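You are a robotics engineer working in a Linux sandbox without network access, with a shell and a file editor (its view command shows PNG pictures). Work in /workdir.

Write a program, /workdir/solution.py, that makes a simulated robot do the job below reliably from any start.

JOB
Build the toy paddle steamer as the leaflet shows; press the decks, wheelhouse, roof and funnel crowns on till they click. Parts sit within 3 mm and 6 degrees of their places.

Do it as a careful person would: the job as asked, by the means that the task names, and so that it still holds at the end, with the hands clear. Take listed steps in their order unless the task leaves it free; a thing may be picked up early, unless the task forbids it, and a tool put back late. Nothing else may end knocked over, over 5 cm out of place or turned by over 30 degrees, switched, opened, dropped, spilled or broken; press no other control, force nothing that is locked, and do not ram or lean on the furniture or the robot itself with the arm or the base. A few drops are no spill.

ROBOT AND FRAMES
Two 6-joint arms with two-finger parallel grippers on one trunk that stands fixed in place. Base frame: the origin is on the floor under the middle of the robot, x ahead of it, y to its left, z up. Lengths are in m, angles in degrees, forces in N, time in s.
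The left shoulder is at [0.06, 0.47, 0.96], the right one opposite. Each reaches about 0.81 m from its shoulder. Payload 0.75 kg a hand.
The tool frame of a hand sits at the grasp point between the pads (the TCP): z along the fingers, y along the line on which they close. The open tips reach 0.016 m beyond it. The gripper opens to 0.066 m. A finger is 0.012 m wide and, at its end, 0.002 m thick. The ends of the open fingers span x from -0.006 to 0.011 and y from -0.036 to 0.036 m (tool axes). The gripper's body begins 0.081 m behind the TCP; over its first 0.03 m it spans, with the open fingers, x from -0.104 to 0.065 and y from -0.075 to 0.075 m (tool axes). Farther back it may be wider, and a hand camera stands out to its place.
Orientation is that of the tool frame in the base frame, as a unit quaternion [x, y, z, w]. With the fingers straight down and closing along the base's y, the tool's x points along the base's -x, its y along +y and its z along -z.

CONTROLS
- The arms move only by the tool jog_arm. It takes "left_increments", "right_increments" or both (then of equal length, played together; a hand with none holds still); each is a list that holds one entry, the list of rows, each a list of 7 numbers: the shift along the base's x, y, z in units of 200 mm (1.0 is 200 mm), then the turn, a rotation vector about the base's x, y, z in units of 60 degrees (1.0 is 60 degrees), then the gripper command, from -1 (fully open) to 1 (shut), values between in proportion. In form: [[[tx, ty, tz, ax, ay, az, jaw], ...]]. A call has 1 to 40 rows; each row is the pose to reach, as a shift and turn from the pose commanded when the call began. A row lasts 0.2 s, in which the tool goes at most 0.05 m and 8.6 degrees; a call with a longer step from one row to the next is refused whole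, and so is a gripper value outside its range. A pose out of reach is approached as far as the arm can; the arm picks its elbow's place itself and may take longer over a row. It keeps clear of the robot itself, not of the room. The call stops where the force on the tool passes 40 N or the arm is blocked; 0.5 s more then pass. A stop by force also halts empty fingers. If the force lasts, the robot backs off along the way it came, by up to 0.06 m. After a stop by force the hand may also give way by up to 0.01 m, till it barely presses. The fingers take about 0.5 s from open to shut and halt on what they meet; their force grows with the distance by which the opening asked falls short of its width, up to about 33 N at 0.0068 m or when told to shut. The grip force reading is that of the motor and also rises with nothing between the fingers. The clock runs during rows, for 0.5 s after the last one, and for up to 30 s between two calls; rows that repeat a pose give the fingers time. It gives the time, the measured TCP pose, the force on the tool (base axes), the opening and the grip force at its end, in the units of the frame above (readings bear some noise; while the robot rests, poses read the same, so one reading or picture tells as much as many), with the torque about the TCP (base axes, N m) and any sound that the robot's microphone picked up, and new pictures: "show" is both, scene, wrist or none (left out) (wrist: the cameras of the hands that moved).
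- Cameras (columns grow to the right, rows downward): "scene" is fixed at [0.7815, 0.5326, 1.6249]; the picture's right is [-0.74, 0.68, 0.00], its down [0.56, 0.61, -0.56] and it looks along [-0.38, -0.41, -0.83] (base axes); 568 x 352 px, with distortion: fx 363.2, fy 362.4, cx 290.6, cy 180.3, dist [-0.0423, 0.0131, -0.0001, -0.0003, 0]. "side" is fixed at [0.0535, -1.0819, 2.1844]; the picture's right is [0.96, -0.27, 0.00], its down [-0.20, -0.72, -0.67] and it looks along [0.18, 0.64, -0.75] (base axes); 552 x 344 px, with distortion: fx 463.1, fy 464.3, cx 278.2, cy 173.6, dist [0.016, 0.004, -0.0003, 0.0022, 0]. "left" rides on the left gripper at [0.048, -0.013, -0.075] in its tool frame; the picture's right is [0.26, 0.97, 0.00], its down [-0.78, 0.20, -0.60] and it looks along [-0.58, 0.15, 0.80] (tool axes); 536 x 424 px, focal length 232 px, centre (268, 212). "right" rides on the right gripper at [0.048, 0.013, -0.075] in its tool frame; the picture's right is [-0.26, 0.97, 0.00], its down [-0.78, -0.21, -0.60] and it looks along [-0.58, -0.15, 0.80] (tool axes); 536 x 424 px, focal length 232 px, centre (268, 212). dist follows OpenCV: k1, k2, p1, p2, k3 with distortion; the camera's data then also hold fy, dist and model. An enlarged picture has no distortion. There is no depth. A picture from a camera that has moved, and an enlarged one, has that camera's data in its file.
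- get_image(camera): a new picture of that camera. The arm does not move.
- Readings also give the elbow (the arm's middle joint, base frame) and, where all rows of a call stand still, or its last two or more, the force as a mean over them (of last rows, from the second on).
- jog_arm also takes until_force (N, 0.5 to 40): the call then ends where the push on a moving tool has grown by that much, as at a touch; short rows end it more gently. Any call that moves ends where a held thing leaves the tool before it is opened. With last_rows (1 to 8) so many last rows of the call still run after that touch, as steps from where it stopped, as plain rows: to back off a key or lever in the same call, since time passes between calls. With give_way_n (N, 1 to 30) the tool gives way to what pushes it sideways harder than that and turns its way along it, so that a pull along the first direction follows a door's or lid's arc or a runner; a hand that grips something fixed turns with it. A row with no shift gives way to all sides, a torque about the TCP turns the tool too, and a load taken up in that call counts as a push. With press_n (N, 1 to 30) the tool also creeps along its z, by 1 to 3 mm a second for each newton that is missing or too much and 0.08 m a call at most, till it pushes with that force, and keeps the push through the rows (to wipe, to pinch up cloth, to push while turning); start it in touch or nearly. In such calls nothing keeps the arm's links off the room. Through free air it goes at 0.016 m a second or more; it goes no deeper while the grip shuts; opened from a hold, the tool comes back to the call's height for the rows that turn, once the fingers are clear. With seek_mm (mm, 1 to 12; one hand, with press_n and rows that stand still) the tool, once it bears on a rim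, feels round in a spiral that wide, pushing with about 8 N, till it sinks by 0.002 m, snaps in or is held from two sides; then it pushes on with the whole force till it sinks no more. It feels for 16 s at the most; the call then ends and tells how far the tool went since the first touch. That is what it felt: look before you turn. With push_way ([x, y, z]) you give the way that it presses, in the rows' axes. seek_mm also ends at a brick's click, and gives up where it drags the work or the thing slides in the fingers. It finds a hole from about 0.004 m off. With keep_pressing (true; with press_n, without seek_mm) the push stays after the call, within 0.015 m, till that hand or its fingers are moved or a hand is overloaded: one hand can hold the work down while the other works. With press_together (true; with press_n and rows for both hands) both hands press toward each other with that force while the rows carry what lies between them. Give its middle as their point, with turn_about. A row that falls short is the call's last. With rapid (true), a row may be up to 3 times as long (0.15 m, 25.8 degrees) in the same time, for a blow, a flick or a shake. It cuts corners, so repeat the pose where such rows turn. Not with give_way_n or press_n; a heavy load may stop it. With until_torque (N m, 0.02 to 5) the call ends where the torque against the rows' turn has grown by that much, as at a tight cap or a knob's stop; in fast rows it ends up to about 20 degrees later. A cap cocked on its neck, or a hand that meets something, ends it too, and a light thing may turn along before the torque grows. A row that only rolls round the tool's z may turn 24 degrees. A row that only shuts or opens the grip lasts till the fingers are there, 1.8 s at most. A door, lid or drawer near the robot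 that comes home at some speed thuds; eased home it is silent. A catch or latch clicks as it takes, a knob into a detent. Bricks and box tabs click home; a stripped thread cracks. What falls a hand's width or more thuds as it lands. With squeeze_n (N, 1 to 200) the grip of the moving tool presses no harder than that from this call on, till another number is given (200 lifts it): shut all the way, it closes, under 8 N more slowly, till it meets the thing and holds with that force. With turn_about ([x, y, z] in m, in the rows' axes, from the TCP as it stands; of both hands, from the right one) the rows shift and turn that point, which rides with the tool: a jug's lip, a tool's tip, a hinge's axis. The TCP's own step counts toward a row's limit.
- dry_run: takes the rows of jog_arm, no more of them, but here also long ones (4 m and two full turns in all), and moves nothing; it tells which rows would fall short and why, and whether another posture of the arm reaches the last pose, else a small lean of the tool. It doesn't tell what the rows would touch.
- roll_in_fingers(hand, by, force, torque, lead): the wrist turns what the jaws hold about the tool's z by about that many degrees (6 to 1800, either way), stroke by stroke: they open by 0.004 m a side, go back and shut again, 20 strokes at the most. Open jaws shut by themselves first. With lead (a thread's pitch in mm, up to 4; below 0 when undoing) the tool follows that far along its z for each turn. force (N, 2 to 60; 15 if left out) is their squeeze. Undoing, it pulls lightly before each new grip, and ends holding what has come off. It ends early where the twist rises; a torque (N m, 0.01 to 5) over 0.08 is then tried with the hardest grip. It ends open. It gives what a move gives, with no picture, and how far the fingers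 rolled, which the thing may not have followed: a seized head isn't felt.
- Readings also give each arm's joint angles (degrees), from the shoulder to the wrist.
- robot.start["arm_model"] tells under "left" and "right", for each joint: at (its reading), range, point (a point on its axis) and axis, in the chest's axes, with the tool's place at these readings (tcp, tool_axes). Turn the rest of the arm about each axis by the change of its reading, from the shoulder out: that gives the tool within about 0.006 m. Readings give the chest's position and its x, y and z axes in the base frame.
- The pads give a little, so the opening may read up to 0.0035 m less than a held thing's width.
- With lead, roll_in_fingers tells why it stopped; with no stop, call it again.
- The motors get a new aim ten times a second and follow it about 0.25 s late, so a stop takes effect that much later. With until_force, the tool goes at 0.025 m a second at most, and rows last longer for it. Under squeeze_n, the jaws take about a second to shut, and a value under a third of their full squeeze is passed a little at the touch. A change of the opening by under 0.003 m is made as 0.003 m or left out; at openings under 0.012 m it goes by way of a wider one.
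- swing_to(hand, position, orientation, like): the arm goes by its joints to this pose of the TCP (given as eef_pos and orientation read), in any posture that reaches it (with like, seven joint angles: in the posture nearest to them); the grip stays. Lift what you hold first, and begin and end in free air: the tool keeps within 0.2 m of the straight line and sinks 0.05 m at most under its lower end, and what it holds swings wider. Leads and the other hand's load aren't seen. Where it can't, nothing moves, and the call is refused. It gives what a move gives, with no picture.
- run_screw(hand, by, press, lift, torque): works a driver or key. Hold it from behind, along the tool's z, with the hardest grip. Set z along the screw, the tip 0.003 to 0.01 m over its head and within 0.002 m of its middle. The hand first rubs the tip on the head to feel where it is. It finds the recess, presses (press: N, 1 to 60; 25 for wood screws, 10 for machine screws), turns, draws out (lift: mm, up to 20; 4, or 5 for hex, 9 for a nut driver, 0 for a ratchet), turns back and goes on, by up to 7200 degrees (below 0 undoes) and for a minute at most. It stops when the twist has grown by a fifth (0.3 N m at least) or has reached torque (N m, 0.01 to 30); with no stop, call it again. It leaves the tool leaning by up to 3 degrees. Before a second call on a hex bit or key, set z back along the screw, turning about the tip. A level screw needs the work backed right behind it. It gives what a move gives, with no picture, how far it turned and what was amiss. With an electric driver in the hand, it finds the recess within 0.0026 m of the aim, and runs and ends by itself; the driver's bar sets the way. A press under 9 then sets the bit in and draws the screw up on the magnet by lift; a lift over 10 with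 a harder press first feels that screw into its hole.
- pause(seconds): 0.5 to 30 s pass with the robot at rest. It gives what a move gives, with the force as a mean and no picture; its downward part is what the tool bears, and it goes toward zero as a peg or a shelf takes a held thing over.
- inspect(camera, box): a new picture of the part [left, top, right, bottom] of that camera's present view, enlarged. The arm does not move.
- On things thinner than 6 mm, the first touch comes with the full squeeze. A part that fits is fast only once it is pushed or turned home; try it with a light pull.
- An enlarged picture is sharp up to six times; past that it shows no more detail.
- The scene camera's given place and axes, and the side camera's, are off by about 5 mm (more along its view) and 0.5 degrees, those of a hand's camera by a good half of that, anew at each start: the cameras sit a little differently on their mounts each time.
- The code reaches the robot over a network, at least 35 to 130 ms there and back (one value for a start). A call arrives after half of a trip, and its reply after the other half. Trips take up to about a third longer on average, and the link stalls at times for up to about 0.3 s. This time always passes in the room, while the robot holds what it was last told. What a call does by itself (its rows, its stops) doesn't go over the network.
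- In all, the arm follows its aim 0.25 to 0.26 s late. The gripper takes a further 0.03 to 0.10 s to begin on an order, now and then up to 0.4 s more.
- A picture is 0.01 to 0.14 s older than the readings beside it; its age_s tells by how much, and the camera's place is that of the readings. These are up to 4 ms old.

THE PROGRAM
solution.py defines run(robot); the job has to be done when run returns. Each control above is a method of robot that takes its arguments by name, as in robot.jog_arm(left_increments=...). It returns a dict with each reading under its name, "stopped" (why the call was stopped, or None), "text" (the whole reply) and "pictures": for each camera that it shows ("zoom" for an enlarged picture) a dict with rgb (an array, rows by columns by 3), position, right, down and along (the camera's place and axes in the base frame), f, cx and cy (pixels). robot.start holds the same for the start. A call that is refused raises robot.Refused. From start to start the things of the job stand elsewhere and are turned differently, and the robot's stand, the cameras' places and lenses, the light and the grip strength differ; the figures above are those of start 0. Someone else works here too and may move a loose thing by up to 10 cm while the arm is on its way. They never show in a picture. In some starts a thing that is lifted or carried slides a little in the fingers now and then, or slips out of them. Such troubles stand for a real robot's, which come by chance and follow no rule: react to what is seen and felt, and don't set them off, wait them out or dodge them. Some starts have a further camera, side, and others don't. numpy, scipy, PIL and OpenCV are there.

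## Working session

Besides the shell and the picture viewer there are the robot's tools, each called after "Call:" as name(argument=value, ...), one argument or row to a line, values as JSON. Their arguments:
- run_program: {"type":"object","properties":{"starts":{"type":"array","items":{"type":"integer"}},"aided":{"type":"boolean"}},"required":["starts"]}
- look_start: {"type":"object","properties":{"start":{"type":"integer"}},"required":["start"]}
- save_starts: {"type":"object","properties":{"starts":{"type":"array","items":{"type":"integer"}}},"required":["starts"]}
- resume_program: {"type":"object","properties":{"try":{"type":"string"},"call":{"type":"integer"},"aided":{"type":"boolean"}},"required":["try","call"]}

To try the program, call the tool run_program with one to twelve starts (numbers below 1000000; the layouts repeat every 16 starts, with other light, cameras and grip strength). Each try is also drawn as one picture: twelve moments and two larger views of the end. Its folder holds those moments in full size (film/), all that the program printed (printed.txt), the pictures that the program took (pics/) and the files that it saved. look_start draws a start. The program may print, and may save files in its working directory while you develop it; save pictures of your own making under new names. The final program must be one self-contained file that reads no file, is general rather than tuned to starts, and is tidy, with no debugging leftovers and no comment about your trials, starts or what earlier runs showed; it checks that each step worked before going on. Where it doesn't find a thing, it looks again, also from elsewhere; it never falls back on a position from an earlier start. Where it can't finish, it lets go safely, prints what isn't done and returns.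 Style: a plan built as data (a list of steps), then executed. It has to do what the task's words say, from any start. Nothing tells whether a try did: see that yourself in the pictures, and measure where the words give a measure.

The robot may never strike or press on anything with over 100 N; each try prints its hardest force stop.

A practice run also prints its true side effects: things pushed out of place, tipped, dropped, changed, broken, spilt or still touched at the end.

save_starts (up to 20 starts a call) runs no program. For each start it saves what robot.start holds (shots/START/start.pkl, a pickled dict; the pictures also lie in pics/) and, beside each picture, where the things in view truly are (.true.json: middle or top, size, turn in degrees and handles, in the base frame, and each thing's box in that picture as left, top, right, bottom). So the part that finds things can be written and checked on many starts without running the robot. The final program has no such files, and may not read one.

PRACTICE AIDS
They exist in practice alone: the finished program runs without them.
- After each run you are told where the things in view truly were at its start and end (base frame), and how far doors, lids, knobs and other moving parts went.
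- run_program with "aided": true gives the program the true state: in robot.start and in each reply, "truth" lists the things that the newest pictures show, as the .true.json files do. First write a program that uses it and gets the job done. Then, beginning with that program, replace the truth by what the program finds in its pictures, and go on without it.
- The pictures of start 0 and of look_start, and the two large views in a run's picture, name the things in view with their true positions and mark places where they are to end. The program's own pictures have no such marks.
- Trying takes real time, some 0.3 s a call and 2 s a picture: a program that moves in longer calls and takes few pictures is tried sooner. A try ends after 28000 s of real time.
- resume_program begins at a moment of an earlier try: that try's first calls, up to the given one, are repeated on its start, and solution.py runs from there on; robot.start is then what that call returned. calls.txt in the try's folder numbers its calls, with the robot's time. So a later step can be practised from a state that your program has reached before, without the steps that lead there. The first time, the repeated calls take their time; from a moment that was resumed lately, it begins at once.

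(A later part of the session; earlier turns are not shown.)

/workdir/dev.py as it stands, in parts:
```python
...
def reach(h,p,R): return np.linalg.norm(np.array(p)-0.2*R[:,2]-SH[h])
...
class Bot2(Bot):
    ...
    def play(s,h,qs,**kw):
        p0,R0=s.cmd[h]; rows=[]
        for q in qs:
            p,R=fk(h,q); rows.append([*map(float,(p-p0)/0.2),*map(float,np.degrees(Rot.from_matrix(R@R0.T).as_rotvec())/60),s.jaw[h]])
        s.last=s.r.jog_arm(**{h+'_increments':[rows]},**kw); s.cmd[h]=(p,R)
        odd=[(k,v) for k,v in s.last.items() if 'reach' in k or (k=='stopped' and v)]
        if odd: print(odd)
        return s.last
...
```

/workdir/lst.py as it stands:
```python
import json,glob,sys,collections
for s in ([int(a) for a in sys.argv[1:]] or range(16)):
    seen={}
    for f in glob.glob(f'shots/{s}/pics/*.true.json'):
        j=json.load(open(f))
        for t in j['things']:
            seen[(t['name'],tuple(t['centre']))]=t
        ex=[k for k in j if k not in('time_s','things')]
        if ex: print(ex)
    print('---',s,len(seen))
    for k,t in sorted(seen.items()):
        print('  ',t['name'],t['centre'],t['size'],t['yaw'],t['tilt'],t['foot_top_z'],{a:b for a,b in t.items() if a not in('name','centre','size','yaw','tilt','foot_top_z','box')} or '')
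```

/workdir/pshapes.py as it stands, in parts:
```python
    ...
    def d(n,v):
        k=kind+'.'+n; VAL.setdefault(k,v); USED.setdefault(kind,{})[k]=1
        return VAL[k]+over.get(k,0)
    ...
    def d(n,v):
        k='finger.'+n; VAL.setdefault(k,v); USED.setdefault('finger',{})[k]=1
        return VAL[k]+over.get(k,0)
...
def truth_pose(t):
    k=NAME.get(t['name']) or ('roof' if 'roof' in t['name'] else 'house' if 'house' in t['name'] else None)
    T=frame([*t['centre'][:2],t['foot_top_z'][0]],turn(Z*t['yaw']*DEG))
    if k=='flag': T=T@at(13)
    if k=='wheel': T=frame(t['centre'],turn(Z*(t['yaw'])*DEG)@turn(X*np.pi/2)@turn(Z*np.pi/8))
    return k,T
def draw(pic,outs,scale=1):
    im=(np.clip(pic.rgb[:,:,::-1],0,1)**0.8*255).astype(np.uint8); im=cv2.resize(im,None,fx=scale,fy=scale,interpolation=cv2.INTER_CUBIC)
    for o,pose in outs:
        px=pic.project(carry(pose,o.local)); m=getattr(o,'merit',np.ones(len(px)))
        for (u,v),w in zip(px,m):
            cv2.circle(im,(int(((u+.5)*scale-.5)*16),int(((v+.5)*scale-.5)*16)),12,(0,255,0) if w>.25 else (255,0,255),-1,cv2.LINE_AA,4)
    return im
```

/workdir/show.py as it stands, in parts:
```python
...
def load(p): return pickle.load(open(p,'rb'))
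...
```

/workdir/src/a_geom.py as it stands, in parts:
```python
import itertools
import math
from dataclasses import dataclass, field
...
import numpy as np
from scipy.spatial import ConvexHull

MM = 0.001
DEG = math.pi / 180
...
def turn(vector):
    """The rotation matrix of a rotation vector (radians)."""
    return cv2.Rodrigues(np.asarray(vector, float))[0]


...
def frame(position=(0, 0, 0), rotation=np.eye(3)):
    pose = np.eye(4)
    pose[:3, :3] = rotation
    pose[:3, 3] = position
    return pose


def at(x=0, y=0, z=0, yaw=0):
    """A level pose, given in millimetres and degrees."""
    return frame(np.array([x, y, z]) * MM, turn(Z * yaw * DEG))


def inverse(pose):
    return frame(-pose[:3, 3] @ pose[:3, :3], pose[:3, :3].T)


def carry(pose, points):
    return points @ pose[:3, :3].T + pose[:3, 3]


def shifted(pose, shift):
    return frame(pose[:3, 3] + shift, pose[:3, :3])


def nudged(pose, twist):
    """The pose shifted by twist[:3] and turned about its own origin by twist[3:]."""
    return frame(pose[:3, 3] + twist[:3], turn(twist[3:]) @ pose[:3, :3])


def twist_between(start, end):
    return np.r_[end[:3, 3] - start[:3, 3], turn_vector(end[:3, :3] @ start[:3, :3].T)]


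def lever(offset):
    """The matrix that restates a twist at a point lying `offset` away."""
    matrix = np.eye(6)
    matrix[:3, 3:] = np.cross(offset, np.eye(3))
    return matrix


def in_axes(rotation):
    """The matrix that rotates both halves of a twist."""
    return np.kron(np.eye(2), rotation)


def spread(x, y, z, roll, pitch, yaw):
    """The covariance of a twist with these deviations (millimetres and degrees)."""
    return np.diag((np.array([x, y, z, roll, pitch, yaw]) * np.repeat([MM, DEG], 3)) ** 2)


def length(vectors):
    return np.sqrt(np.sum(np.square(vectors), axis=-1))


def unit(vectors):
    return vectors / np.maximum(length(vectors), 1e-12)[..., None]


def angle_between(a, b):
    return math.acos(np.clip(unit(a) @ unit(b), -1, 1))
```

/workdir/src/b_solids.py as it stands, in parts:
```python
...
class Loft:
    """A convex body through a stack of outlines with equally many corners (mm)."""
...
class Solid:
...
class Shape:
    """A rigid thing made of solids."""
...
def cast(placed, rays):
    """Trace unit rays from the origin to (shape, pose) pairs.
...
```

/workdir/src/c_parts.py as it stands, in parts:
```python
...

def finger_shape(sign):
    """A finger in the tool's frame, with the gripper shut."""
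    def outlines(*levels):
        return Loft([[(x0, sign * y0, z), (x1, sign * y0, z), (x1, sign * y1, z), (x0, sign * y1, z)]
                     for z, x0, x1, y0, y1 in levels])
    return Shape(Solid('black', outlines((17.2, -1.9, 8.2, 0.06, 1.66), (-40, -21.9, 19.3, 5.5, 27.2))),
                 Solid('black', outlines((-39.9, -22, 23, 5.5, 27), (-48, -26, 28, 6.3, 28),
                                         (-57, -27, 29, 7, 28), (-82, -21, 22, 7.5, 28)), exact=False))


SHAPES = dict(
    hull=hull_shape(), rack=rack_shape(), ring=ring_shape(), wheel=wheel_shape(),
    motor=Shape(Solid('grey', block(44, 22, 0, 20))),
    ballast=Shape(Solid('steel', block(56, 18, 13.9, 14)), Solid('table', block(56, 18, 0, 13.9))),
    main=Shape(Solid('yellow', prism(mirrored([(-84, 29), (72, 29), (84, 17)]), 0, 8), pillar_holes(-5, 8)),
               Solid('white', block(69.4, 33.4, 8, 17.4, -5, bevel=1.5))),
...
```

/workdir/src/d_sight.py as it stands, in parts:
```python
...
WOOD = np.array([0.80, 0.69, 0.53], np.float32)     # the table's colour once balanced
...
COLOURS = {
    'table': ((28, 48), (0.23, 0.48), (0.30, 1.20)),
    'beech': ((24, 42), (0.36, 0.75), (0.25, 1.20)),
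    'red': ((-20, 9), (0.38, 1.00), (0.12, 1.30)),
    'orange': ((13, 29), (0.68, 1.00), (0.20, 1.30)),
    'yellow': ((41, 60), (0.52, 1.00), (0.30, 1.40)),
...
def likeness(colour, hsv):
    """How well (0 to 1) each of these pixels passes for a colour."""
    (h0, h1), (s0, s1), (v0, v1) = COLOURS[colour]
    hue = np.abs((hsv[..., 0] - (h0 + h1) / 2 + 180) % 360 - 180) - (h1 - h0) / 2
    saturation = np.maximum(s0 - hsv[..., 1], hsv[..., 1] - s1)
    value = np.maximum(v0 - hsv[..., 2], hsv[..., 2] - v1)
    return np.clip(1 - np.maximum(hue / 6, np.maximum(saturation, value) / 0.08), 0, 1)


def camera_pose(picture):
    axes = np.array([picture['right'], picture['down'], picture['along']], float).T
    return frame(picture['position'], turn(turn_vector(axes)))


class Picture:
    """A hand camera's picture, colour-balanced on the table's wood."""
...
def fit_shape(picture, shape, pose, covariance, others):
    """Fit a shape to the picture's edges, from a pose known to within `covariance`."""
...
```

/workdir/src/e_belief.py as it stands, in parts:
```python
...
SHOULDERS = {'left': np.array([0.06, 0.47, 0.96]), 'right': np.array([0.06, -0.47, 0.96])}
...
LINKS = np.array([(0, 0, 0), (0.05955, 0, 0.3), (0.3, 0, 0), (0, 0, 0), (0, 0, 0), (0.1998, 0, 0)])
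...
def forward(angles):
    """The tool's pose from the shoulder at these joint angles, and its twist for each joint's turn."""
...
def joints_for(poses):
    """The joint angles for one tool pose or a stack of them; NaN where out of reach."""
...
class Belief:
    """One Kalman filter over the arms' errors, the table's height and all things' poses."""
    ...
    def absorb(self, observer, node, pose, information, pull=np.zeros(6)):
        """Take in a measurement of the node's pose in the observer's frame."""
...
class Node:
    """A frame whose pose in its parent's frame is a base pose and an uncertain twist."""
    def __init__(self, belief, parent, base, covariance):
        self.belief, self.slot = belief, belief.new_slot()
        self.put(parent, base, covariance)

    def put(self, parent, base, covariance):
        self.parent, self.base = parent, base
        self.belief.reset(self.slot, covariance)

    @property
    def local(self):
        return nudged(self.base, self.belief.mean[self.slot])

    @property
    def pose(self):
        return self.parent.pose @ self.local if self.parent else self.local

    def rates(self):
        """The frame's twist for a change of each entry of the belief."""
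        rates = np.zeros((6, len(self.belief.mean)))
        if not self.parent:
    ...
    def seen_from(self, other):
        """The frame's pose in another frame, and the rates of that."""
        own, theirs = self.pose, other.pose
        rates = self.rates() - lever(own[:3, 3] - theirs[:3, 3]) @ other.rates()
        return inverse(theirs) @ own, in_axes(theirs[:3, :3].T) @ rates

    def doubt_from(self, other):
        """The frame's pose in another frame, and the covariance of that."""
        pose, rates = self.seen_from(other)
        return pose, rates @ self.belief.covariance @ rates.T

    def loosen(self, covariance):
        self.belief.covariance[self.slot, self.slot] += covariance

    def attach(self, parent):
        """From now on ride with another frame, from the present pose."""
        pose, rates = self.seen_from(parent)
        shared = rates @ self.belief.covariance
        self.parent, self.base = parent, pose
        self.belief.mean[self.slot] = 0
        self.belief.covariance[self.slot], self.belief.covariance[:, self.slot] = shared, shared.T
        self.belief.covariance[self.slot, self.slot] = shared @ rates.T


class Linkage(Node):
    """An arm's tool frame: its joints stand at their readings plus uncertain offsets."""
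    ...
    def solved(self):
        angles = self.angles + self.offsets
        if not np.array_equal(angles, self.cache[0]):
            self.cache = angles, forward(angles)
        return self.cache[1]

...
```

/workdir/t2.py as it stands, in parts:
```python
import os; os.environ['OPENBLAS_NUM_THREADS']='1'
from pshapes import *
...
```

```bash
cd /workdir && python - <<'EOF'
s=open('/workdir/src/d_sight.py').read()
s=s.replace('''    (h0, h1), (s0, s1), (v0, v1) = COLOURS[colour]
''','''    if colour == 'striped':
        return np.maximum(likeness('orange', hsv), likeness('white', hsv))
    (h0, h1), (s0, s1), (v0, v1) = COLOURS[colour]
''')
open('/workdir/src/d_sight.py','w').write(s)
s=open('/workdir/src/a_geom.py').read()
s=s.replace("from scipy.spatial import ConvexHull\n","from scipy.spatial import ConvexHull\nfrom scipy.spatial.transform import Rotation\n")
open('/workdir/src/a_geom.py','w').write(s)
EOF
cat > src/f_arm.py <<'EOF'
from e_belief import *


# ---------------------------------------------------------------- driving an arm

STIFFNESS = np.array([43, 265, 227, 78, 37, 10.4])              # of the joints, N m per radian
PLAY = np.array([0.21, 0.67, 0.38, 0.15, 0.03, 0.24]) * DEG     # how far a joint trails its command
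PINCH = np.array([3.1, 0, 15.5]) * MM                           # where the fingertips hold, in the tool
FINGERS = {sign: finger_shape(sign) for sign in (1, -1)}
WIDEST = 66 * MM


def sag(angles):
    """How far its own weight turns each joint from its command."""
    upper = LINKS[1, 0] * math.cos(angles[1]) + LINKS[1, 2] * math.sin(angles[1])
    fore = LINKS[2, 0] * math.cos(angles[1] + angles[2])
    torque = -2.5 * forward(angles)[1][2] + (0, 15 * upper + 4.5 * fore, 4.5 * fore, 0, 0, 0)
    return torque / STIFFNESS


class Arm:
    def __init__(self, robot, belief, side):
        self.robot, self.side = robot, side
        self.shoulder = Node(belief, None, frame(SHOULDERS[side]), spread(7, 4, 4, 0.4, 0.4, 0))
        self.linkage = Linkage(belief, self.shoulder)
        self.tool = Node(belief, self.linkage, at(), spread(0, 0, 0, 0, 0, 0))
        self.read(robot.start)
        mount = inverse(self.reading) @ camera_pose(robot.start['pictures'][side])
        self.camera = Node(belief, self.tool, mount, spread(2.5, 2.5, 3, 0.2, 0.2, 0.2))
        self.command = self.angles - sag(self.angles)
        self.gap = WIDEST
        self.load = None

    def read(self, reply):
        self.reply = reply
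        self.reading = frame(reply[f'{self.side}_eef_pos'],
                             Rotation.from_quat(reply[f'{self.side}_orientation']).as_matrix())
        self.opening = reply[f'{self.side}_opening']
        angles = joints_for(shifted(self.reading, -SHOULDERS[self.side]))
        travel = min(length(angles - self.linkage.angles) / (20 * DEG), 1)
        self.tool.fade(travel, spread(0.3, 0.3, 0.3, 0.1, 0.1, 0.1))
        self.tool.loosen(spread(0.1, 0.1, 0.1, 0.04, 0.04, 0.04))
        self.angles = self.linkage.angles = angles

    def angles_for(self, poses):
        """The joint readings at which the tool truly has these poses."""
        return joints_for(inverse(self.shoulder.pose) @ poses) - self.linkage.offsets

    def pose_at(self, angles):
        return self.shoulder.pose @ forward(angles + self.linkage.offsets)[0]

    def fingers(self):
        """The fingers as (shape, pose in the tool's frame)."""
        return [(shape, frame(Y * sign * self.opening / 2)) for sign, shape in FINGERS.items()]

    def send(self, commands, **options):
        """Command the joints through these angles, one row each."""
        for first in range(0, len(commands), 40):
            origin, rows = forward(self.command)[0], []
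            for self.command in commands[first:first + 40]:
                twist = twist_between(origin, forward(self.command)[0])
                rows.append([*twist[:3] / 0.2, *twist[3:] / (60 * DEG), 1 - 2 * self.gap / WIDEST])
            self.read(self.robot.jog_arm(**{f'{self.side}_increments': [np.array(rows).tolist()]}, **options))

    def follow(self, path, speed=0.16, free=True):
        """Take the joints along a path of angles, allowing for their sag and play."""
        path = np.array([self.angles, *path])
        poses = [forward(angles)[0] for angles in path]
        twists = np.array([twist_between(*pair) for pair in zip(poses, poses[1:])])
        rows = np.r_[0, np.cumsum(np.maximum(length(twists[:, :3]) / (0.2 * speed), length(twists[:, 3:]) / (6 * DEG)))]
        count = math.ceil(rows[-1] + 0.5)
        times = np.minimum(np.arange(1, count + 1) / (count - 0.5), 1) * rows[-1]
        commands, before, lead = [], self.angles, self.command - self.angles + sag(self.angles)
        for angles in np.stack([np.interp(times, rows, column) for column in path.T], 1):
            moving = abs(angles - before) > 0.02 * DEG
            lead = np.where(moving, PLAY * np.sign(angles - before), np.clip(lead, -PLAY, PLAY))
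            commands.append(angles - sag(angles) + lead)
            before = np.where(moving, angles, before)
        self.send(commands + commands[-1:])
        if free:
            rest = self.angles - sag(self.angles)
            moved = abs(self.angles - path[0]) > 0.15 * DEG
            self.command = rest + np.where(moved & (abs(lead) == PLAY), lead, np.clip(self.command - rest, -PLAY, PLAY))

    def slide(self, pose, speed=0.1, free=True):
        """Take the tool straight to a pose."""
        start = self.pose_at(self.angles)
        twist = twist_between(start, pose @ inverse(self.tool.local))
        count = 1 + int(length(twist[:3]) / (8 * MM))
        self.follow([self.angles_for(nudged(start, twist * (k + 1) / count)) for k in range(count)], speed, free)

    def grip(self, gap, **options):
        self.gap = gap
        self.send([self.command], **options)

    def push(self, force, point, rows=5):
        """Lean on what the tool touches at a point with this force."""
        rates = in_axes(self.shoulder.pose[:3, :3]) @ self.linkage.solved()[1]
        torque = force @ (lever(point - self.tool.pose[:3, 3]) @ rates)[:3]
        goal = self.angles - sag(self.angles) + torque / STIFFNESS
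        self.send(list(np.linspace(self.command, goal, rows + 1)[1:]))
EOF
python - <<'EOF'
s=open('/workdir/src/e_belief.py').read()
s=s.replace('''    def attach(self, parent):''','''    def fade(self, share, covariance):
        """Forget this share of what is known about the twist, which then has `covariance`."""
        belief, keep = self.belief, math.sqrt(1 - share)
        belief.mean[self.slot] *= keep
        belief.covariance[self.slot] *= keep
        belief.covariance[:, self.slot] *= keep
        self.loosen(covariance * share)

    def attach(self, parent):''')
open('/workdir/src/e_belief.py','w').write(s)
EOF
cat > rec.py <<'EOF'
"""Recording wrapper for development."""
import pickle
class Rec:
    def __init__(s,robot):
        s.r=robot; s.start=robot.start; s.Refused=robot.Refused; s.f=open('rec.pkl','wb'); s.n=0; s.truth=robot.start.get('truth'); s.t=0
        pickle.dump(('start',{},dict(robot.start)),s.f)
    def __getattr__(s,name):
        def call(**kw):
            out=getattr(s.r,name)(**kw); s.n+=1; s.t=out.get('t',s.t)
            if out.get('truth'): s.truth=out['truth']
            pickle.dump((name,kw,dict(out)),s.f); s.f.flush(); return out
        return call
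def records(path):
    f=open(path,'rb')
    while True:
        try: yield pickle.load(f)
        except EOFError: return
EOF
python lst.py 3 5 7 8 | cut -c1-110
```

```text
--- 3 16
   ballast bar [0.37, -0.213, 0.751] [0.056, 0.018, 0.014] -28.0 0 [0.744, 0.758] 
   boat flag [0.584, 0.034, 0.753] [0.038, 0.012, 0.018] -158.0 0 [0.744, 0.762] 
   boat funnel [0.361, -0.032, 0.766] [0.018, 0.019, 0.044] 154.0 0 [0.744, 0.788] 
   boat funnel [0.408, -0.16, 0.766] [0.018, 0.019, 0.044] 12.0 0 [0.744, 0.788] 
   boat hull [0.499, -0.125, 0.768] [0.28, 0.072, 0.048] -102.0 0 [0.744, 0.792] 
   boat mast [0.472, 0.257, 0.795] [0.012, 0.012, 0.094] -108.0 0 [0.748, 0.842] 
   boat saloon [0.521, 0.154, 0.757] [0.076, 0.04, 0.026] 81.0 0 [0.744, 0.769] 
   clockwork motor [0.352, -0.321, 0.754] [0.044, 0.022, 0.02] -143.0 0 [0.744, 0.764] 
   deck pillar [0.303, -0.05, 0.764] [0.012, 0.012, 0.04] 124.0 0 [0.744, 0.784] 
   deck pillar [0.375, 0.064, 0.764] [0.012, 0.012, 0.04] -162.0 0 [0.744, 0.784] 
   deck pillar [0.42, 0.053, 0.764] [0.012, 0.012, 0.04] 65.0 0 [0.744, 0.784] 
   deck pillar [0.539, 0.031, 0.764] [0.012, 0.012, 0.04] -23.0 0 [0.744, 0.784] 
   funnel crown [0.43, -0.383, 0.75] [0.025, 0.026, 0.013] 64.0 0 [0.744, 0.757] 
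   life ring [0.432, 0.133, 0.773] [0.025, 0.026, 0.008] -108.0 0 [0.769, 0.777] 
   main deck [0.603, 0.149, 0.752] [0.168, 0.058, 0.017] -94.0 0 [0.744, 0.761] 
   paddle wheel [0.415, -0.093, 0.767] [0.047, 0.047, 0.07] -101.0 90 [0.744, 0.791] 
--- 5 16
   ballast bar [0.559, -0.207, 0.74] [0.056, 0.018, 0.014] 66.0 0 [0.733, 0.747] 
   boat flag [0.568, 0.108, 0.742] [0.038, 0.012, 0.018] -33.0 0 [0.733, 0.751] 
   boat funnel [0.376, -0.329, 0.755] [0.018, 0.019, 0.044] 169.0 0 [0.733, 0.777] 
   boat funnel [0.424, -0.434, 0.755] [0.018, 0.019, 0.044] 131.0 0 [0.733, 0.777] 
   boat hull [0.507, -0.119, 0.757] [0.28, 0.072, 0.048] -104.0 0 [0.733, 0.781] 
   boat mast [0.475, 0.25, 0.784] [0.012, 0.012, 0.094] -101.0 0 [0.737, 0.831] 
   boat saloon [0.35, 0.051, 0.746] [0.076, 0.04, 0.026] -101.0 0 [0.733, 0.758] 
   clockwork motor [0.445, -0.292, 0.743] [0.044, 0.022, 0.02] 110.0 0 [0.733, 0.753] 
   deck pillar [0.354, 0.143, 0.753] [0.012, 0.012, 0.04] -180.0 0 [0.733, 0.773] 
   deck pillar [0.43, 0.033, 0.753] [0.012, 0.012, 0.04] 108.0 0 [0.733, 0.773] 
   deck pillar [0.458, -0.081, 0.753] [0.012, 0.012, 0.04] 75.0 0 [0.733, 0.773] 
   deck pillar [0.521, 0.121, 0.753] [0.012, 0.012, 0.04] -75.0 0 [0.733, 0.773] 
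   funnel crown [0.284, -0.219, 0.739] [0.025, 0.026, 0.013] 25.0 0 [0.733, 0.746] 
   life ring [0.45, 0.123, 0.762] [0.025, 0.026, 0.008] -101.0 0 [0.758, 0.766] 
   main deck [0.615, 0.176, 0.741] [0.168, 0.058, 0.017] 92.0 0 [0.733, 0.75] 
   paddle wheel [0.387, -0.139, 0.756] [0.047, 0.047, 0.07] -77.0 90 [0.733, 0.78] 
--- 7 16
   ballast bar [0.54, 0.149, 0.741] [0.056, 0.018, 0.014] 88.0 0 [0.734, 0.748] 
   boat flag [0.294, 0.368, 0.743] [0.038, 0.012, 0.018] 72.0 0 [0.734, 0.752] 
   boat funnel [0.364, 0.045, 0.756] [0.018, 0.019, 0.044] 171.0 0 [0.734, 0.778] 
   boat funnel [0.555, 0.006, 0.756] [0.018, 0.019, 0.044] 166.0 0 [0.734, 0.778] 
   boat hull [0.467, 0.041, 0.758] [0.28, 0.072, 0.048] -91.0 0 [0.734, 0.782] 
   boat mast [0.372, 0.383, 0.785] [0.012, 0.012, 0.094] -90.0 0 [0.738, 0.832] 
   boat saloon [0.442, 0.327, 0.747] [0.076, 0.04, 0.026] -88.0 0 [0.734, 0.76] 
   clockwork motor [0.31, 0.111, 0.744] [0.044, 0.022, 0.02] -151.0 0 [0.734, 0.754] 
   deck pillar [0.256, 0.369, 0.754] [0.012, 0.012, 0.04] 18.0 0 [0.734, 0.774] 
   deck pillar [0.395, 0.156, 0.754] [0.012, 0.012, 0.04] -79.0 0 [0.734, 0.774] 
   deck pillar [0.421, 0.4, 0.754] [0.012, 0.012, 0.04] -17.0 0 [0.734, 0.774] 
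   deck pillar [0.554, 0.069, 0.754] [0.012, 0.012, 0.04] 136.0 0 [0.734, 0.774] 
   funnel crown [0.553, -0.429, 0.741] [0.025, 0.026, 0.013] -112.0 0 [0.734, 0.747] 
   life ring [0.373, 0.253, 0.763] [0.025, 0.026, 0.008] -90.0 0 [0.759, 0.767] 
   main deck [0.514, 0.385, 0.743] [0.168, 0.058, 0.017] 98.0 0 [0.734, 0.751] 
   paddle wheel [0.37, -0.023, 0.758] [0.047, 0.047, 0.07] -74.0 90 [0.734, 0.781] 
--- 8 16
   ballast bar [0.339, 0.041, 0.749] [0.056, 0.018, 0.014] 92.0 0 [0.742, 0.756] 
   boat flag [0.578, 0.078, 0.751] [0.038, 0.012, 0.018] -72.0 0 [0.742, 0.76] 
   boat funnel [0.376, -0.166, 0.764] [0.018, 0.019, 0.044] 161.0 0 [0.742, 0.786] 
   boat funnel [0.44, -0.378, 0.764] [0.018, 0.019, 0.044] -77.0 0 [0.742, 0.786] 
   boat hull [0.503, -0.08, 0.766] [0.28, 0.072, 0.048] -85.0 0 [0.742, 0.79] 
   boat mast [0.406, 0.287, 0.793] [0.012, 0.012, 0.094] -90.0 0 [0.746, 0.84] 
   boat saloon [0.463, 0.282, 0.755] [0.076, 0.04, 0.026] 87.0 0 [0.742, 0.768] 
   clockwork motor [0.365, -0.225, 0.752] [0.044, 0.022, 0.02] 170.0 0 [0.742, 0.762] 
   deck pillar [0.304, 0.096, 0.762] [0.012, 0.012, 0.04] 12.0 0 [0.742, 0.782] 
   deck pillar [0.325, 0.316, 0.762] [0.012, 0.012, 0.04] 150.0 0 [0.742, 0.782] 
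   deck pillar [0.38, 0.074, 0.762] [0.012, 0.012, 0.04] 89.0 0 [0.742, 0.782] 
   deck pillar [0.464, 0.113, 0.762] [0.012, 0.012, 0.04] -101.0 0 [0.742, 0.782] 
   funnel crown [0.372, -0.34, 0.749] [0.025, 0.026, 0.013] 56.0 0 [0.742, 0.755] 
   life ring [0.407, 0.157, 0.771] [0.025, 0.026, 0.008] -90.0 0 [0.767, 0.775] 
   main deck [0.542, 0.22, 0.751] [0.168, 0.058, 0.017] -96.0 0 [0.742, 0.759] 
   paddle wheel [0.398, -0.07, 0.766] [0.047, 0.047, 0.07] -71.0 90 [0.742, 0.79] 
```

```bash
cd /workdir && python - <<'EOF'
s=open('/workdir/src/c_parts.py').read()
i=s.index("def finger_shape"); j=s.index("SHAPES = dict(")
s=s[:i]+s[j:]
s+='''

class Kind:
    """A sort of part: its shape, how many turns about its upright look alike, and where to pinch it.

    A pinch is (x, y, z, heading of the closing line, width, cost); the heading may be None for
    any heading, or 'up' for closing along the part's upright.
    """

    def __init__(self, name, shape, colour, symmetry, pinches):
        self.name, self.shape, self.colour = name, SHAPES[shape], colour
        self.turns = np.array([at(yaw=360 * k / symmetry) for k in range(symmetry)])
        self.pinches = pinches


ROUND = 24
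HULL = Kind('hull', 'hull', 'red', 1, [])
RACK = Kind('rack', 'rack', 'beech', 1, [])
MOTOR = Kind('motor', 'motor', 'grey', 2, [(0, 0, 13, 90, 22, 0), (0, 0, 15.5, 90, 22, 1)])
BALLAST = Kind('ballast', 'ballast', 'steel', 2, [(0, 0, 9.5, 90, 18, 0), (0, 0, 11, 90, 18, 1)])
MAIN_DECK = Kind('main deck', 'main', 'yellow', 1, [(-3, 0, 13.5, 90, 33.4, 0)])
WHEEL = Kind('paddle wheel', 'wheel', 'orange', 8, [(10, 0, 0, 'up', 49.4, 0)])
SALOON = Kind('saloon', 'saloon', 'blue', 2, [(0, 0, 16, 90, 40, 0)])
PILLAR = Kind('pillar', 'pillar', 'white', ROUND, [(0, 0, 24, 90, 12.2, 0)])
UPPER_DECK = Kind('upper deck', 'upper', 'white', 1, [(-3, 0, 13.5, None, 10, 0)])
FUNNEL = Kind('funnel', 'funnel', 'yellow', ROUND, [(0, 0, 35, 90, 18.9, 0)])
WHEELHOUSE = Kind('wheelhouse', 'house', 'teal', 2, [(0, 0, 16, 90, 38, 0), (0, 0, 16, 0, 28, 0)])
CROWN = Kind('crown', 'crown', 'black', ROUND, [(0, 0, 7, 90, 26, 0)])
ROOF = Kind('roof', 'roof', 'red', 2, [(0, 0, 15.5, None, 12.2, 0)])
MAST = Kind('mast', 'mast', 'brown', ROUND, [(0, 0, 64, 90, 11.6, 0)])
RING = Kind('life ring', 'ring', 'striped', ROUND, [(0, 0, 4, 90, 26, 0)])
FLAG = Kind('flag', 'flag', 'green', 1, [(0, 0, 10, None, 12.8, 0)])
'''
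open('/workdir/src/c_parts.py','w').write(s)
s=open('/workdir/src/a_geom.py').read()
s=s.replace("import itertools\n","import functools\nimport itertools\n")
open('/workdir/src/a_geom.py','w').write(s)
s=open('/workdir/src/f_arm.py').read()
s=s.replace("FINGERS = {sign: finger_shape(sign) for sign in (1, -1)}\n","")
s=s.replace('''def sag(angles):''','''@functools.cache
def finger_pair(gap):
    """The fingers in the tool's frame, this many millimetres apart."""
    tip = (17.2, -1.9, 8.2, 0.06, 1.66), (-40, -21.9, 19.3, 5.5, 27.2)
    root = (-39.9, -22, 23, 5.5, 27), (-48, -26, 28, 6.3, 28), (-57, -27, 29, 7, 28), (-82, -21, 22, 7.5, 28)
    return Shape(*[
        Solid('black', Loft([[(x, sign * (y + gap / 2), z) for x, y in ((x0, y0), (x1, y0), (x1, y1), (x0, y1))]
                             for z, x0, x1, y0, y1 in levels]), exact=levels is tip)
        for levels in (tip, root) for sign in (1, -1)])


def sag(angles):''')
s=s.replace('''    def fingers(self):
        """The fingers as (shape, pose in the tool's frame)."""
        return [(shape, frame(Y * sign * self.opening / 2)) for sign, shape in FINGERS.items()]
''','''    @property
    def fingers(self):
        return finger_pair(round(self.opening / MM * 2) / 2)
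''')
open('/workdir/src/f_arm.py','w').write(s)
EOF
cat > src/g_bench.py <<'EOF'
from f_arm import *


# ---------------------------------------------------------------- the things on the table

class Thing(Node):
    def __init__(self, kind, parent, base, covariance):
        super().__init__(parent.belief, parent, base, covariance)
        self.kind, self.shape = kind, kind.shape

    @property
    def corners(self):
        return carry(self.pose, self.shape.corners)


GOOD_FIT = 0.45


class Bench:
    """The table, the things on it and the two arms, as far as they are known."""

    def __init__(self, robot):
        self.robot, self.belief = robot, Belief()
        self.table = Node(self.belief, None, at(z=740), spread(0, 0, 10, 0, 0, 0))
        self.arms = [Arm(robot, self.belief, side) for side in SHOULDERS]
        self.wood = {arm: WOOD for arm in self.arms}
        self.things = []

    def photograph(self, arm, points=None):
        """A picture from the arm's camera, enlarged about these points if any are given."""
        box = None
        if points is not None:
            whole = self.robot.start['pictures'][arm.side]
            size = np.array(whole['rgb'].shape[1::-1])
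            seen = carry(inverse(arm.camera.pose), points)
            pixels = seen[:, :2] / np.maximum(seen[:, 2:], 0.01) * whole['f'] + (whole['cx'], whole['cy'])
            low, high = np.clip([pixels.min(0), pixels.max(0)], 0, size)
            half = size / 2 * np.clip(((high - low + 24) / size).max(), 1 / 6, 1)
            middle = np.clip((low + high) / 2, half, size - half)
            if half[0] < 0.45 * size[0]:
                box = [round(value) for value in (*middle - half, *middle + half)]
        if box:
            picture = self.robot.inspect(camera=arm.side, box=box)['pictures']['zoom']
        else:
            picture = self.robot.get_image(camera=arm.side)['pictures'][arm.side]
        picture = Picture(picture, self.wood[arm])
        self.wood[arm] = picture.wood
        return picture

    def in_view(self, arm, but=None):
        """All that may hide a thing from the arm's camera, as (shape, pose in the camera's frame)."""
        view = inverse(arm.camera.pose)
        return ([(thing.shape, view @ thing.pose) for thing in self.things if thing is not but]
                + [(arm.fingers, inverse(arm.camera.local))])

    def measure(self, arm, picture, thing):
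        """Refine a thing's pose from a picture; tells how well it fits, or None if it is hidden."""
        fit = fit_shape(picture, thing.shape, *thing.doubt_from(arm.camera), self.in_view(arm, thing))
        if fit is None or len(fit.outline.local) < 30:
            return None
        if fit.quality > GOOD_FIT:
            self.belief.absorb(arm.camera, thing, fit.pose, fit.information, fit.pull)
        return fit.quality

    def measure_fingers(self, arm):
        """Find from the fingers' picture how the camera sits on its hand."""
        picture = self.photograph(arm)
        pose, covariance = arm.tool.doubt_from(arm.camera)
        fit = fit_shape(picture, arm.fingers, pose, covariance, [])
        if fit and fit.quality > GOOD_FIT:
            self.belief.absorb(arm.camera, arm.tool, fit.pose, fit.information / 3, fit.pull / 3)
        return picture
EOF
cat > src/h_plan.py <<'EOF'
from g_bench import *


# ---------------------------------------------------------------- keeping clear of things

CLEARANCES = np.array([0, 1, 2, 3, 5, 8]) * MM
CROWDING = np.array([np.inf, 12, 5, 2.5, 1, 0.4, 0])    # the cost of keeping none, one, ... of them


class Relief:
    """The height of the table and the things on it, on a grid of millimetres."""
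    CORNER, CELLS = np.array([0.0, -0.8]), np.array([1000, 1600])

    def __init__(self, placed, table_height):
        heights = np.full(self.CELLS, table_height, np.float32)
        for shape, pose in placed:
            cells = self.cells(carry(pose, shape.corners))
            (x0, y0), (x1, y1) = cells.min(0), cells.max(0) + 1
            ground = np.mgrid[x0:x1, y0:y1].reshape(2, -1).T * MM + self.CORNER
            eye = carry(pose, shape.middle) + 100 * Z
            rays = unit(np.c_[ground, np.full(len(ground), table_height)] - eye)
            top = eye[2] + cast([(shape, shifted(pose, -eye))], rays)[0] * rays[:, 2]
            heights[x0:x1, y0:y1] = np.maximum(heights[x0:x1, y0:y1], top.reshape(x1 - x0, y1 - y0))
        self.layers = [heights]
        for step in np.diff(CLEARANCES):
            disc = cv2.getStructuringElement(cv2.MORPH_ELLIPSE, (2 * round(step / MM) + 1,) * 2)
            self.layers.append(cv2.dilate(self.layers[-1], disc) + np.float32(step / 2))

    def cells(self, points):
        return np.clip(np.rint((points[..., :2] - self.CORNER) / MM).astype(int), 0, self.CELLS - 1)

    def headroom(self, points, layer=-1):
        """How far each set of points could sink before it touches a layer."""
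        cells = self.cells(points)
        return (points[..., 2] - self.layers[layer][cells[..., 0], cells[..., 1]]).min(-1)

    def crowding(self, points):
        """The cost of the clearance that each set of points keeps."""
        cells = self.cells(points) @ (self.CELLS[1], 1)
        return CROWDING[sum((points[..., 2] > layer.ravel()[cells]).all(-1) for layer in self.layers)]


@functools.cache
def hand_points(gap):
    """Points on the hand, in the tool's frame, with the fingers this many millimetres apart."""
    points = []
    for solid in finger_pair(gap).solids:
        first, last = solid.body.outlines[[0, -1]]
        for share in (0, 0.05, 0.12, 0.2, 0.3, 0.42, 0.56, 0.7, 0.85) if solid.exact else (0, 0.25, 0.5, 0.75):
            outline = (first + share * (last - first)) * (1 if solid.exact else (1.3, 1, 1))
            points += [outline + k / 4 * (np.roll(outline, 1, 0) - outline) for k in range(4)]
    for x0, x1, y, z in ((-28, 28, 80, -76), (36, 72, 36, -62), (-110, -36, 32, -84), (-110, 72, 45, -140)):
        grid = np.mgrid[x0:x1:1j * ((x1 - x0) // 14 + 2), -y:y:1j * (y // 7 + 2), z:z + 1]
        points.append(grid.reshape(3, -1).T * MM)
    return np.concatenate(points)


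def carry_all(poses, points):
    return points @ poses[..., :3, :3].swapaxes(-1, -2) + poses[..., None, :3, 3]


# ---------------------------------------------------------------- choosing grasps

LOWEST = np.array([-120, -70, -68, -165, 17, -165]) * DEG
HIGHEST = np.array([120, 66, 80, 165, 118, 165]) * DEG


@dataclass
class Grasps:
    poses: np.ndarray       # of the tool in the part's frame, by grasp and by look-alike turn of the part
    widths: np.ndarray
    costs: np.ndarray


@functools.cache
def grasps_of(kind):
    rows = []
    for *point, heading, width, cost in kind.pinches:
        if heading == 'up':
            bases = [turn(X * 90 * DEG), turn(-X * 90 * DEG)]
        else:
            headings = np.arange(0, 360, 15) if heading is None else np.array([heading, heading + 180])
            bases = [turn(Z * angle * DEG) for angle in headings[:max(1, len(headings) // len(kind.turns))]]
        for base, pitch in itertools.product(bases, np.arange(0, 360, 5)):
            rotation = base @ turn(Y * pitch * DEG)
            rows.append((kind.turns @ frame(np.array(point) * MM - rotation @ PINCH, rotation), width * MM, cost))
    return Grasps(*map(np.array, zip(*rows)))


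def strain(arm, poses):
    """How awkward these tool poses, and those a little above them, are for the arm; inf if out of reach."""
    total = (np.arccos(np.clip(-poses[..., 2, 2], -1, 1)) / (22 * DEG)) ** 2
    for lift in (0, 40):
        angles = arm.angles_for(at(z=lift) @ poses)
        spare = np.minimum(angles - LOWEST, HIGHEST - angles).min(-1)
        total = total + np.where(spare > 0, np.exp(-abs(spare) / (6 * DEG)), np.inf)
    sight = unit(poses[..., :3, :3] @ (PINCH - arm.camera.base[:3, 3]))
    return np.where(poses[..., 2, 2] < -0.5, total + 5 * np.maximum(-sight[..., 2] - 0.85, 0), np.inf)


def grasp_costs(arm, relief, kind, pose):
    """For each grasp of a part at a pose: its cost, its best look-alike turn and the gap to open to."""
    grasps = grasps_of(kind)
    poses = pose @ grasps.poses
    strains = strain(arm, poses)
    costs, gaps = np.full(strains.shape, np.inf), np.zeros(strains.shape)
    for width, (spare, cost) in itertools.product(set(grasps.widths), ((16, 0), (10, 0.3), (6, 1))):
        gap = min(round(width / MM + spare), 66)
        chosen = np.nonzero((strains + cost < costs) & (grasps.widths == width)[:, None])
        total = strains[chosen] + cost + relief.crowding(carry_all(poses[chosen], hand_points(gap)))
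        gaps[chosen] = np.where(total < costs[chosen], gap * MM, gaps[chosen])
        costs[chosen] = np.minimum(total, costs[chosen])
    rows, turns = np.arange(len(costs)), costs.argmin(1)
    return costs[rows, turns], turns, gaps[rows, turns]
EOF
cat > x1.py <<'EOF'
import os; os.environ['OPENBLAS_NUM_THREADS']='1'
import sys,time,pickle; sys.path[:0]=['/workdir','/workdir/src']
from h_plan import *
import g_bench
from rec import Rec
import pshapes
np.set_printoptions(suppress=True,linewidth=200,precision=2)
U=np.repeat([MM,DEG],3)
KK=dict(hull=HULL,main=MAIN_DECK,upper=UPPER_DECK,saloon=SALOON,house=WHEELHOUSE,roof=ROOF,motor=MOTOR,ballast=BALLAST,pillar=PILLAR,funnel=FUNNEL,crown=CROWN,mast=MAST,flag=FLAG,ring=RING,wheel=WHEEL,rack=RACK)
_fs=fit_shape; FITS=[]
def fs(pic,shape,pose,cov,oth):
    f=_fs(pic,shape,pose,cov,oth)
    if f: FITS.append((f.outline,f.pose))
    return f
g_bench.fit_shape=fs
class Ex:
    def __init__(s,robot):
        s.r=Rec(robot); s.b=Bench(s.r); s.L,s.R=s.b.arms; os.makedirs('o',exist_ok=True)
    def say(s,*a): print(f'[{s.r.n} {s.r.t:.0f}]',*a)
    def add(s,k,T):
        z=s.z0; t=Thing(KK[k],s.b.table,shifted(T,-Z*z),spread(3,3,.1,.05,.05,2) if k!='wheel' else spread(3,3,.3,1,1,2)); s.b.things.append(t); return t
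    def of(s,kind): return [t for t in s.b.things if t.kind is kind]
    def relief(s,but=None,extra=[]): return Relief([(t.shape,t.pose) for t in s.b.things if t is not but]+extra,s.b.table.pose[2,3])
    def look(s,arm,things,points=None,tag=''):
        pic=s.b.photograph(arm,points); FITS.clear(); out=[]
        for t in things:
            p=t.seen_from(arm.camera)[0]; q=s.b.measure(arm,pic,t); d=twist_between(p,t.seen_from(arm.camera)[0])/U
            if q is not None: out.append(f'{t.kind.name} {q:.2f} d{length(d[:3]):.1f}/{length(d[3:]):.1f}')
        cv2.imwrite(f'o/{s.r.n}.png',pshapes.draw(pic,FITS)); s.say('look',tag,'; '.join(out))
    def travel(s,arm,pose):
        rel=s.relief(arm.load); pts=hand_points(round(arm.gap/MM))
        if arm.load: pts=np.r_[pts,carry(arm.load.local,arm.load.shape.corners)]
        q1=arm.angles_for(pose); P=np.array([arm.pose_at(q) for q in np.linspace(arm.angles,q1,40)])
        need=P[:,2,3]-rel.headroom(carry_all(P,pts))+0.015
        z=np.minimum(np.maximum.accumulate(need),np.maximum.accumulate(need[::-1])[::-1]); z=np.array([z[max(0,i-3):i+4].max() for i in range(40)])
        P[:,2,3]=np.maximum(P[:,2,3],z)
        arm.follow([*arm.angles_for(P),q1])
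    def settle(s,arm,goal,tol=.6,n=3,tag='',speed=.08):
        es=[]
        for i in range(n):
            arm.slide(goal(),speed); e=twist_between(goal(),arm.tool.pose)/U; es.append(e)
            if length(e[:2])<tol and abs(e[2])<2*tol: break
        s.say('settle',tag,*es)
    def state(s,arm,tag=''):
        r=arm.reply; h=arm.side
        s.say(tag,'open %.1f'%(arm.opening/MM),'gf',r[h+'_grasp_force'],'F',r[h+'_contact_force'],{k:v for k,v in r.items() if not k.startswith(('left_','right_','chest')) and k not in('t','text','pictures','truth') and v})
    def plan(s,t,goal,arms=None,lift=0):
        r0=s.relief(); goal=at(z=lift)@goal; r1=s.relief(t,[(t.shape,goal)]); G=grasps_of(t.kind); best=None
        for arm in arms or s.b.arms:
            c0,k0,g0=grasp_costs(arm,r0,t.kind,t.pose); c1,k1,g1=grasp_costs(arm,r1,t.kind,goal); c=c0+c1+G.costs; i=c.argmin()
            s.say('plan',t.kind.name,arm.side,'%.1f+%.1f (%.1f %.1f)'%(c0[i],c1[i],c0.min(),c1.min()),'tilt %.0f'%(angle_between((t.pose@G.poses[i,k0[i]])[:3,2],-Z)/DEG),g0[i],g1[i])
            if best is None or c[i]<best[0]: best=(c[i],arm,G.poses[i,k0[i]],G.poses[i,k1[i]]@inverse(G.poses[i,k0[i]]),g0[i],g1[i])
        return best[1:] if best[0]<np.inf else None
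    def pick(s,arm,t,grasp,gap,**kw):
        arm.gap=gap; g=lambda h=0:(lambda:at(z=h)@t.pose@grasp)
        top=(t.corners[:,2].max()-carry(g()(),PINCH)[2])/MM
        s.travel(arm,g(top+25)()); s.look(arm,[t],t.corners,'hover')
        s.settle(arm,g(top+4),1.5,2,'over'); s.settle(arm,g(),.7,3,'at'); s.look(arm,[t],t.corners,'at')
        arm.grip(0,**kw); s.state(arm,'grip'); t.attach(arm.tool); t.loosen(spread(.7,1,.7,2,2,2)); arm.load=t
        arm.slide(at(z=25)@arm.tool.pose,.06); s.state(arm,'lift'); s.look(arm,[t],t.corners,'held'); s.say('inhand',twist_between(grasp,inverse(t.local))/U)
    def place(s,arm,t,carrier,seat,depth,gap,lift=0,force=3):
        rnd=len(t.kind.turns)==ROUND
        def err(): return in_axes(carrier.pose[:3,:3].T)@twist_between(carrier.pose@seat,t.pose)/U
        g=lambda h=0:(lambda:at(z=h)@carrier.pose@seat@inverse(t.local))
        chain=[carrier]
        while isinstance(chain[-1].parent,Thing): chain.append(chain[-1].parent)
        s.travel(arm,g(depth+25)()); t.loosen(spread(.3,.3,.3,1,1,1)); s.look(arm,chain[::-1]+[t],None,'wide')
        s.settle(arm,g(depth+7),1.5,2,'over'); s.look(arm,chain[::-1]+[t],np.r_[t.corners,carry(carrier.pose@seat,t.shape.corners)],'over')
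        s.settle(arm,g(depth+2),.6,3,'mouth'); s.say('err',err())
        arm.slide(g(lift)(),.03,False); s.state(arm,'in'); s.say('err',err())
        if force: arm.push(-Z*force,carry(arm.tool.pose,PINCH)); s.state(arm,'push'); s.say('err',err())
        chain[-1].loosen(spread(.5,.5,0,0,0,.3)); t.loosen(spread(.5,.5,.5,1,1,1)); s.look(arm,chain[::-1]+[t],t.corners,'in'); s.say('err',err())
        return err,chain
    def release(s,arm,t,carrier,gap,err,chain):
        arm.push(-Z*0,carry(arm.tool.pose,PINCH),3); s.say('err',err()); t.attach(carrier); arm.load=None; arm.grip(gap); arm.slide(at(z=25)@arm.tool.pose,.06)
        t.loosen(spread(.5,.5,1.5,1,1,1)); chain[-1].loosen(spread(.5,.5,0,0,0,.3)); s.look(arm,chain[::-1]+[t],t.corners,'after'); s.say('ERR',t.kind.name,err())
    def do(s,t,carrier,seat,depth,lift=0,force=3,click=(),arms=None,**kw):
        p=s.plan(t,carrier.pose@seat,arms,lift)
        if not p: return s.say('NO PLAN')
        arm,grasp,sym,g0,g1=p; s.pick(arm,t,grasp,g0,**kw); err,chain=s.place(arm,t,carrier,seat@sym,depth,g1,lift,force)
        for f in click:
            arm.push(-Z*f,carry(arm.tool.pose,PINCH),3); s.state(arm,f'push {f}'); s.say('err',err())
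            if 'click' in arm.reply['text']: break
        s.release(arm,t,carrier,g1,err,chain); t.base=t.base@inverse(sym); return arm
    def park(s,arm):
        m=1 if arm.side=='left' else -1; s.travel(arm,ori(.3,.4*m,1.0,0,0))
    def survey(s):
        s.park(s.R); s.travel(s.L,ori(.33,.08,.98,-20,0)); s.b.photograph(s.L)
        parts=[pshapes.truth_pose(t) for t in s.r.truth if t['tilt']<3 or 'wheel' in t['name']]; s.z0=parts[0][1][2,3]
        parts.append(('rack',[T for k,T in parts if k=='mast'][0]@at(z=-4)))
        for k,T in parts: s.add(k,T)
        s.b.table.put(None,at(z=s.z0/MM),spread(0,0,4,0,0,0))
        order=sorted(s.b.things,key=lambda t:-t.shape.radius+(t.kind is RACK))
        for arm,m in((s.L,1),(s.R,-1)):
            for x,y,z,yaw,t in((0.33,0.08,0.98,-20,0),(0.45,0.08,0.94,-20,18),(0.33,0.24,0.98,-50,0)):
                s.travel(arm,ori(x,m*y,z,m*yaw,t)); s.b.measure_fingers(arm); s.look(arm,order)
            s.park(arm); s.say(arm.linkage.offsets/DEG,s.b.belief.mean[arm.camera.slot]/U)
def ori(x,y,z,yaw,t): return frame((x,y,z),turn(Z*yaw*DEG)@turn(-Y*t*DEG)@np.diag([-1.,1,-1]))
EOF
cat > solution.py <<'EOF'
import sys; sys.path.insert(0,'/workdir')
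from x1 import *
def run(robot):
    e=Ex(robot); e.survey(); hull=e.of(HULL)[0]; main=e.of(MAIN_DECK)[0]; A=[e.L]
    e.do(e.of(MOTOR)[0],hull,at(-52.7,0,4),7.2,arms=A)
    e.do(e.of(BALLAST)[0],hull,at(30.2,0,4),7.2,lift=3,force=0,arms=A)
    e.do(main,hull,at(-4.2,0,28),8,click=(6,10,14,18,22,26),arms=A)
    e.do(e.of(SALOON)[0],main,at(-5,0,8),9.4,arms=A)
    e.do(min(e.of(PILLAR),key=lambda t:abs(t.pose[1,3]-.156)),main,at(-64,-19,.7),7.3,arms=A)
    e.park(e.L)
EOF
```

```text
(no output)
```

Call:
run_program(
  starts=[7],
  aided=true,
)

```text
start 7: the program ran to its end; ended at 74 s after 71 calls; force stops 0; side effects: none; picture: runs/018_start7/film.png
truly, at the start (base frame, m): boat hull middle [0.467, 0.041, 0.758], turned -91.0 degrees; ballast bar middle [0.54, 0.149, 0.741], turned 88.0 degrees; clockwork motor middle [0.31, 0.111, 0.744], turned -151.0 degrees; paddle wheel middle [0.37, -0.023, 0.758], turned -74.0 degrees; deck pillar middle [0.421, 0.4, 0.754], turned -17.0 degrees; deck pillar middle [0.395, 0.156, 0.754], turned -79.0 degrees; deck pillar middle [0.256, 0.369, 0.754], turned 18.0 degrees; deck pillar middle [0.554, 0.069, 0.754], turned 136.0 degrees; boat funnel middle [0.364, 0.045, 0.756], turned 171.0 degrees; boat funnel middle [0.555, 0.006, 0.756], turned 166.0 degrees; boat saloon middle [0.442, 0.327, 0.747], turned -88.0 degrees; boat mast middle [0.372, 0.383, 0.785], turned -90.0 degrees; boat flag middle [0.294, 0.368, 0.743], turned 72.0 degrees; life ring middle [0.373, 0.253, 0.763], turned -90.0 degrees; main deck middle [0.514, 0.385, 0.743], turned 98.0 degrees; funnel crown middle [0.553, -0.429, 0.741], turned -112.0 degrees
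truly, at the end (base frame, m): boat hull middle [0.467, 0.041, 0.758], turned -91.0 degrees; ballast bar middle [0.54, 0.149, 0.741], turned 88.0 degrees; clockwork motor middle [0.31, 0.111, 0.744], turned -151.0 degrees; paddle wheel middle [0.37, -0.023, 0.758], turned -74.0 degrees; deck pillar middle [0.421, 0.4, 0.754], turned -17.0 degrees; deck pillar middle [0.541, 0.324, 0.755], turned -142.0 degrees; deck pillar middle [0.256, 0.369, 0.754], turned 18.0 degrees; deck pillar middle [0.554, 0.069, 0.754], turned 136.0 degrees; boat funnel middle [0.364, 0.045, 0.756], turned 171.0 degrees; boat funnel middle [0.555, 0.006, 0.756], turned 166.0 degrees; boat saloon middle [0.442, 0.327, 0.747], turned -88.0 degrees; boat mast middle [0.372, 0.383, 0.785], turned -90.0 degrees; boat flag middle [0.294, 0.368, 0.743], turned 72.0 degrees; life ring middle [0.373, 0.253, 0.763], turned -90.0 degrees; main deck middle [0.514, 0.385, 0.743], turned 97.0 degrees; funnel crown middle [0.553, -0.429, 0.741], turned -112.0 degrees
over [ 0.63 -0.79 -0.32 -0.34  0.04  0.08]
[36 37] look over main deck 0.36 d0.0/0.0; saloon 0.15 d0.0/0.0
[38 39] settle mouth [0.74 1.39 0.18 0.24 0.07 0.11] [-0.26 -0.51 -0.51  0.12  0.06  0.21]
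[38 39] err [-0.41  0.35 10.89  0.04 -0.12  0.21]
[39 41] in open 0.0 gf 25.9 F [0.0, 0.0, 0.7] {"left joints allow a turn about the tool's z of": [190.0, -150.0]}
[39 41] err [-0.75  1.59  0.39  0.17 -0.03 -0.15]
[40 42] push open 0.0 gf 26.2 F [-0.4, -0.2, -0.2] {"left joints allow a turn about the tool's z of": [190.0, -150.0]}
[40 42] err [-0.18  3.08  0.33  0.62 -0.18 -0.14]
[41 42] look in main deck 0.29 d0.0/0.0; saloon 0.19 d0.0/0.0
[41 42] err [-0.18  3.08  0.33  0.62 -0.18 -0.14]
[42 44] err [-0.25  2.62  0.42  0.51 -0.17 -0.03]
[45 46] look after main deck 0.58 d1.7/0.1; saloon 0.18 d0.0/0.0
[45 46] ERR saloon [-0.36  3.54  0.51  0.53 -0.17  0.  ]
[45 46] plan pillar left 0.1+0.1 (0.1 0.1) tilt 5 0.028 0.028
[47 49] look hover pillar 0.96 d0.9/0.1
[48 50] settle over [-0.86 -1.09  2.43 -0.18  0.1   0.21]
[51 53] settle at [ 1.88  1.71  0.72 -0.15 -0.11  0.3 ] [ 0.59  0.71 -0.77  0.18  0.07 -0.02] [ 0.68 -0.19 -0.66  0.06  0.05  0.09]
[52 53] look at pillar 0.91 d0.5/0.1
[53 54] grip open 10.6 gf 32.8 F [3.6, -2.6, 0.5] {"left joints allow a turn about the tool's z of": [250.0, -100.0]}
[54 56] lift open 10.6 gf 33.1 F [-0.4, 0.3, -1.9] {"left joints allow a turn about the tool's z of": [250.0, -100.0]}
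[55 56] look held pillar 0.63 d1.2/0.4
[55 56] inhand [ 0.44 -0.28 -1.09  0.31  0.46  0.28]
[57 59] look wide main deck 0.54 d1.6/0.2; pillar 0.56 d0.2/0.3
[59 61] settle over [ 1.   -1.35 -1.23 -0.02 -0.08 -0.42] [-0.21  0.27 -1.82  0.33  0.29  0.06]
[60 61] look over main deck 0.35 d0.0/0.0; pillar 0.52 d0.1/0.2
[63 64] settle mouth [-1.42 -1.48  0.17 -0.39 -0.15  0.17] [-0.91  1.03  0.78  0.13 -0.09 -0.06] [ 2.07  0.13  1.28  0.09 -0.2  -0.05]
[63 64] err [-0.1  -2.21 10.58 -0.21 -0.07 -0.05]
[64 66] in open 10.6 gf 33.2 F [-1.1, 0.2, 2.3] {"left joints allow a turn about the tool's z of": [150.0, -200.0]}
[64 66] err [-0.8  -0.08 -0.72  0.37  0.05  0.17]
[65 67] push open 10.6 gf 33.0 F [-1.4, 0.0, 1.3] {"left joints allow a turn about the tool's z of": [150.0, -200.0]}
[65 67] err [-1.03  0.29 -0.72  0.42  0.15  0.28]
[66 67] look in pillar 0.59 d0.2/0.5
[66 67] err [-0.86  0.4  -0.61  0.76 -0.27  0.35]
[67 69] err [-0.82  0.47 -0.6   0.86 -0.33  0.35]
[70 71] look after pillar 0.82 d0.3/0.5
[70 71] ERR pillar [-0.72  0.59 -0.65  0.41 -0.15  0.3 ]
```

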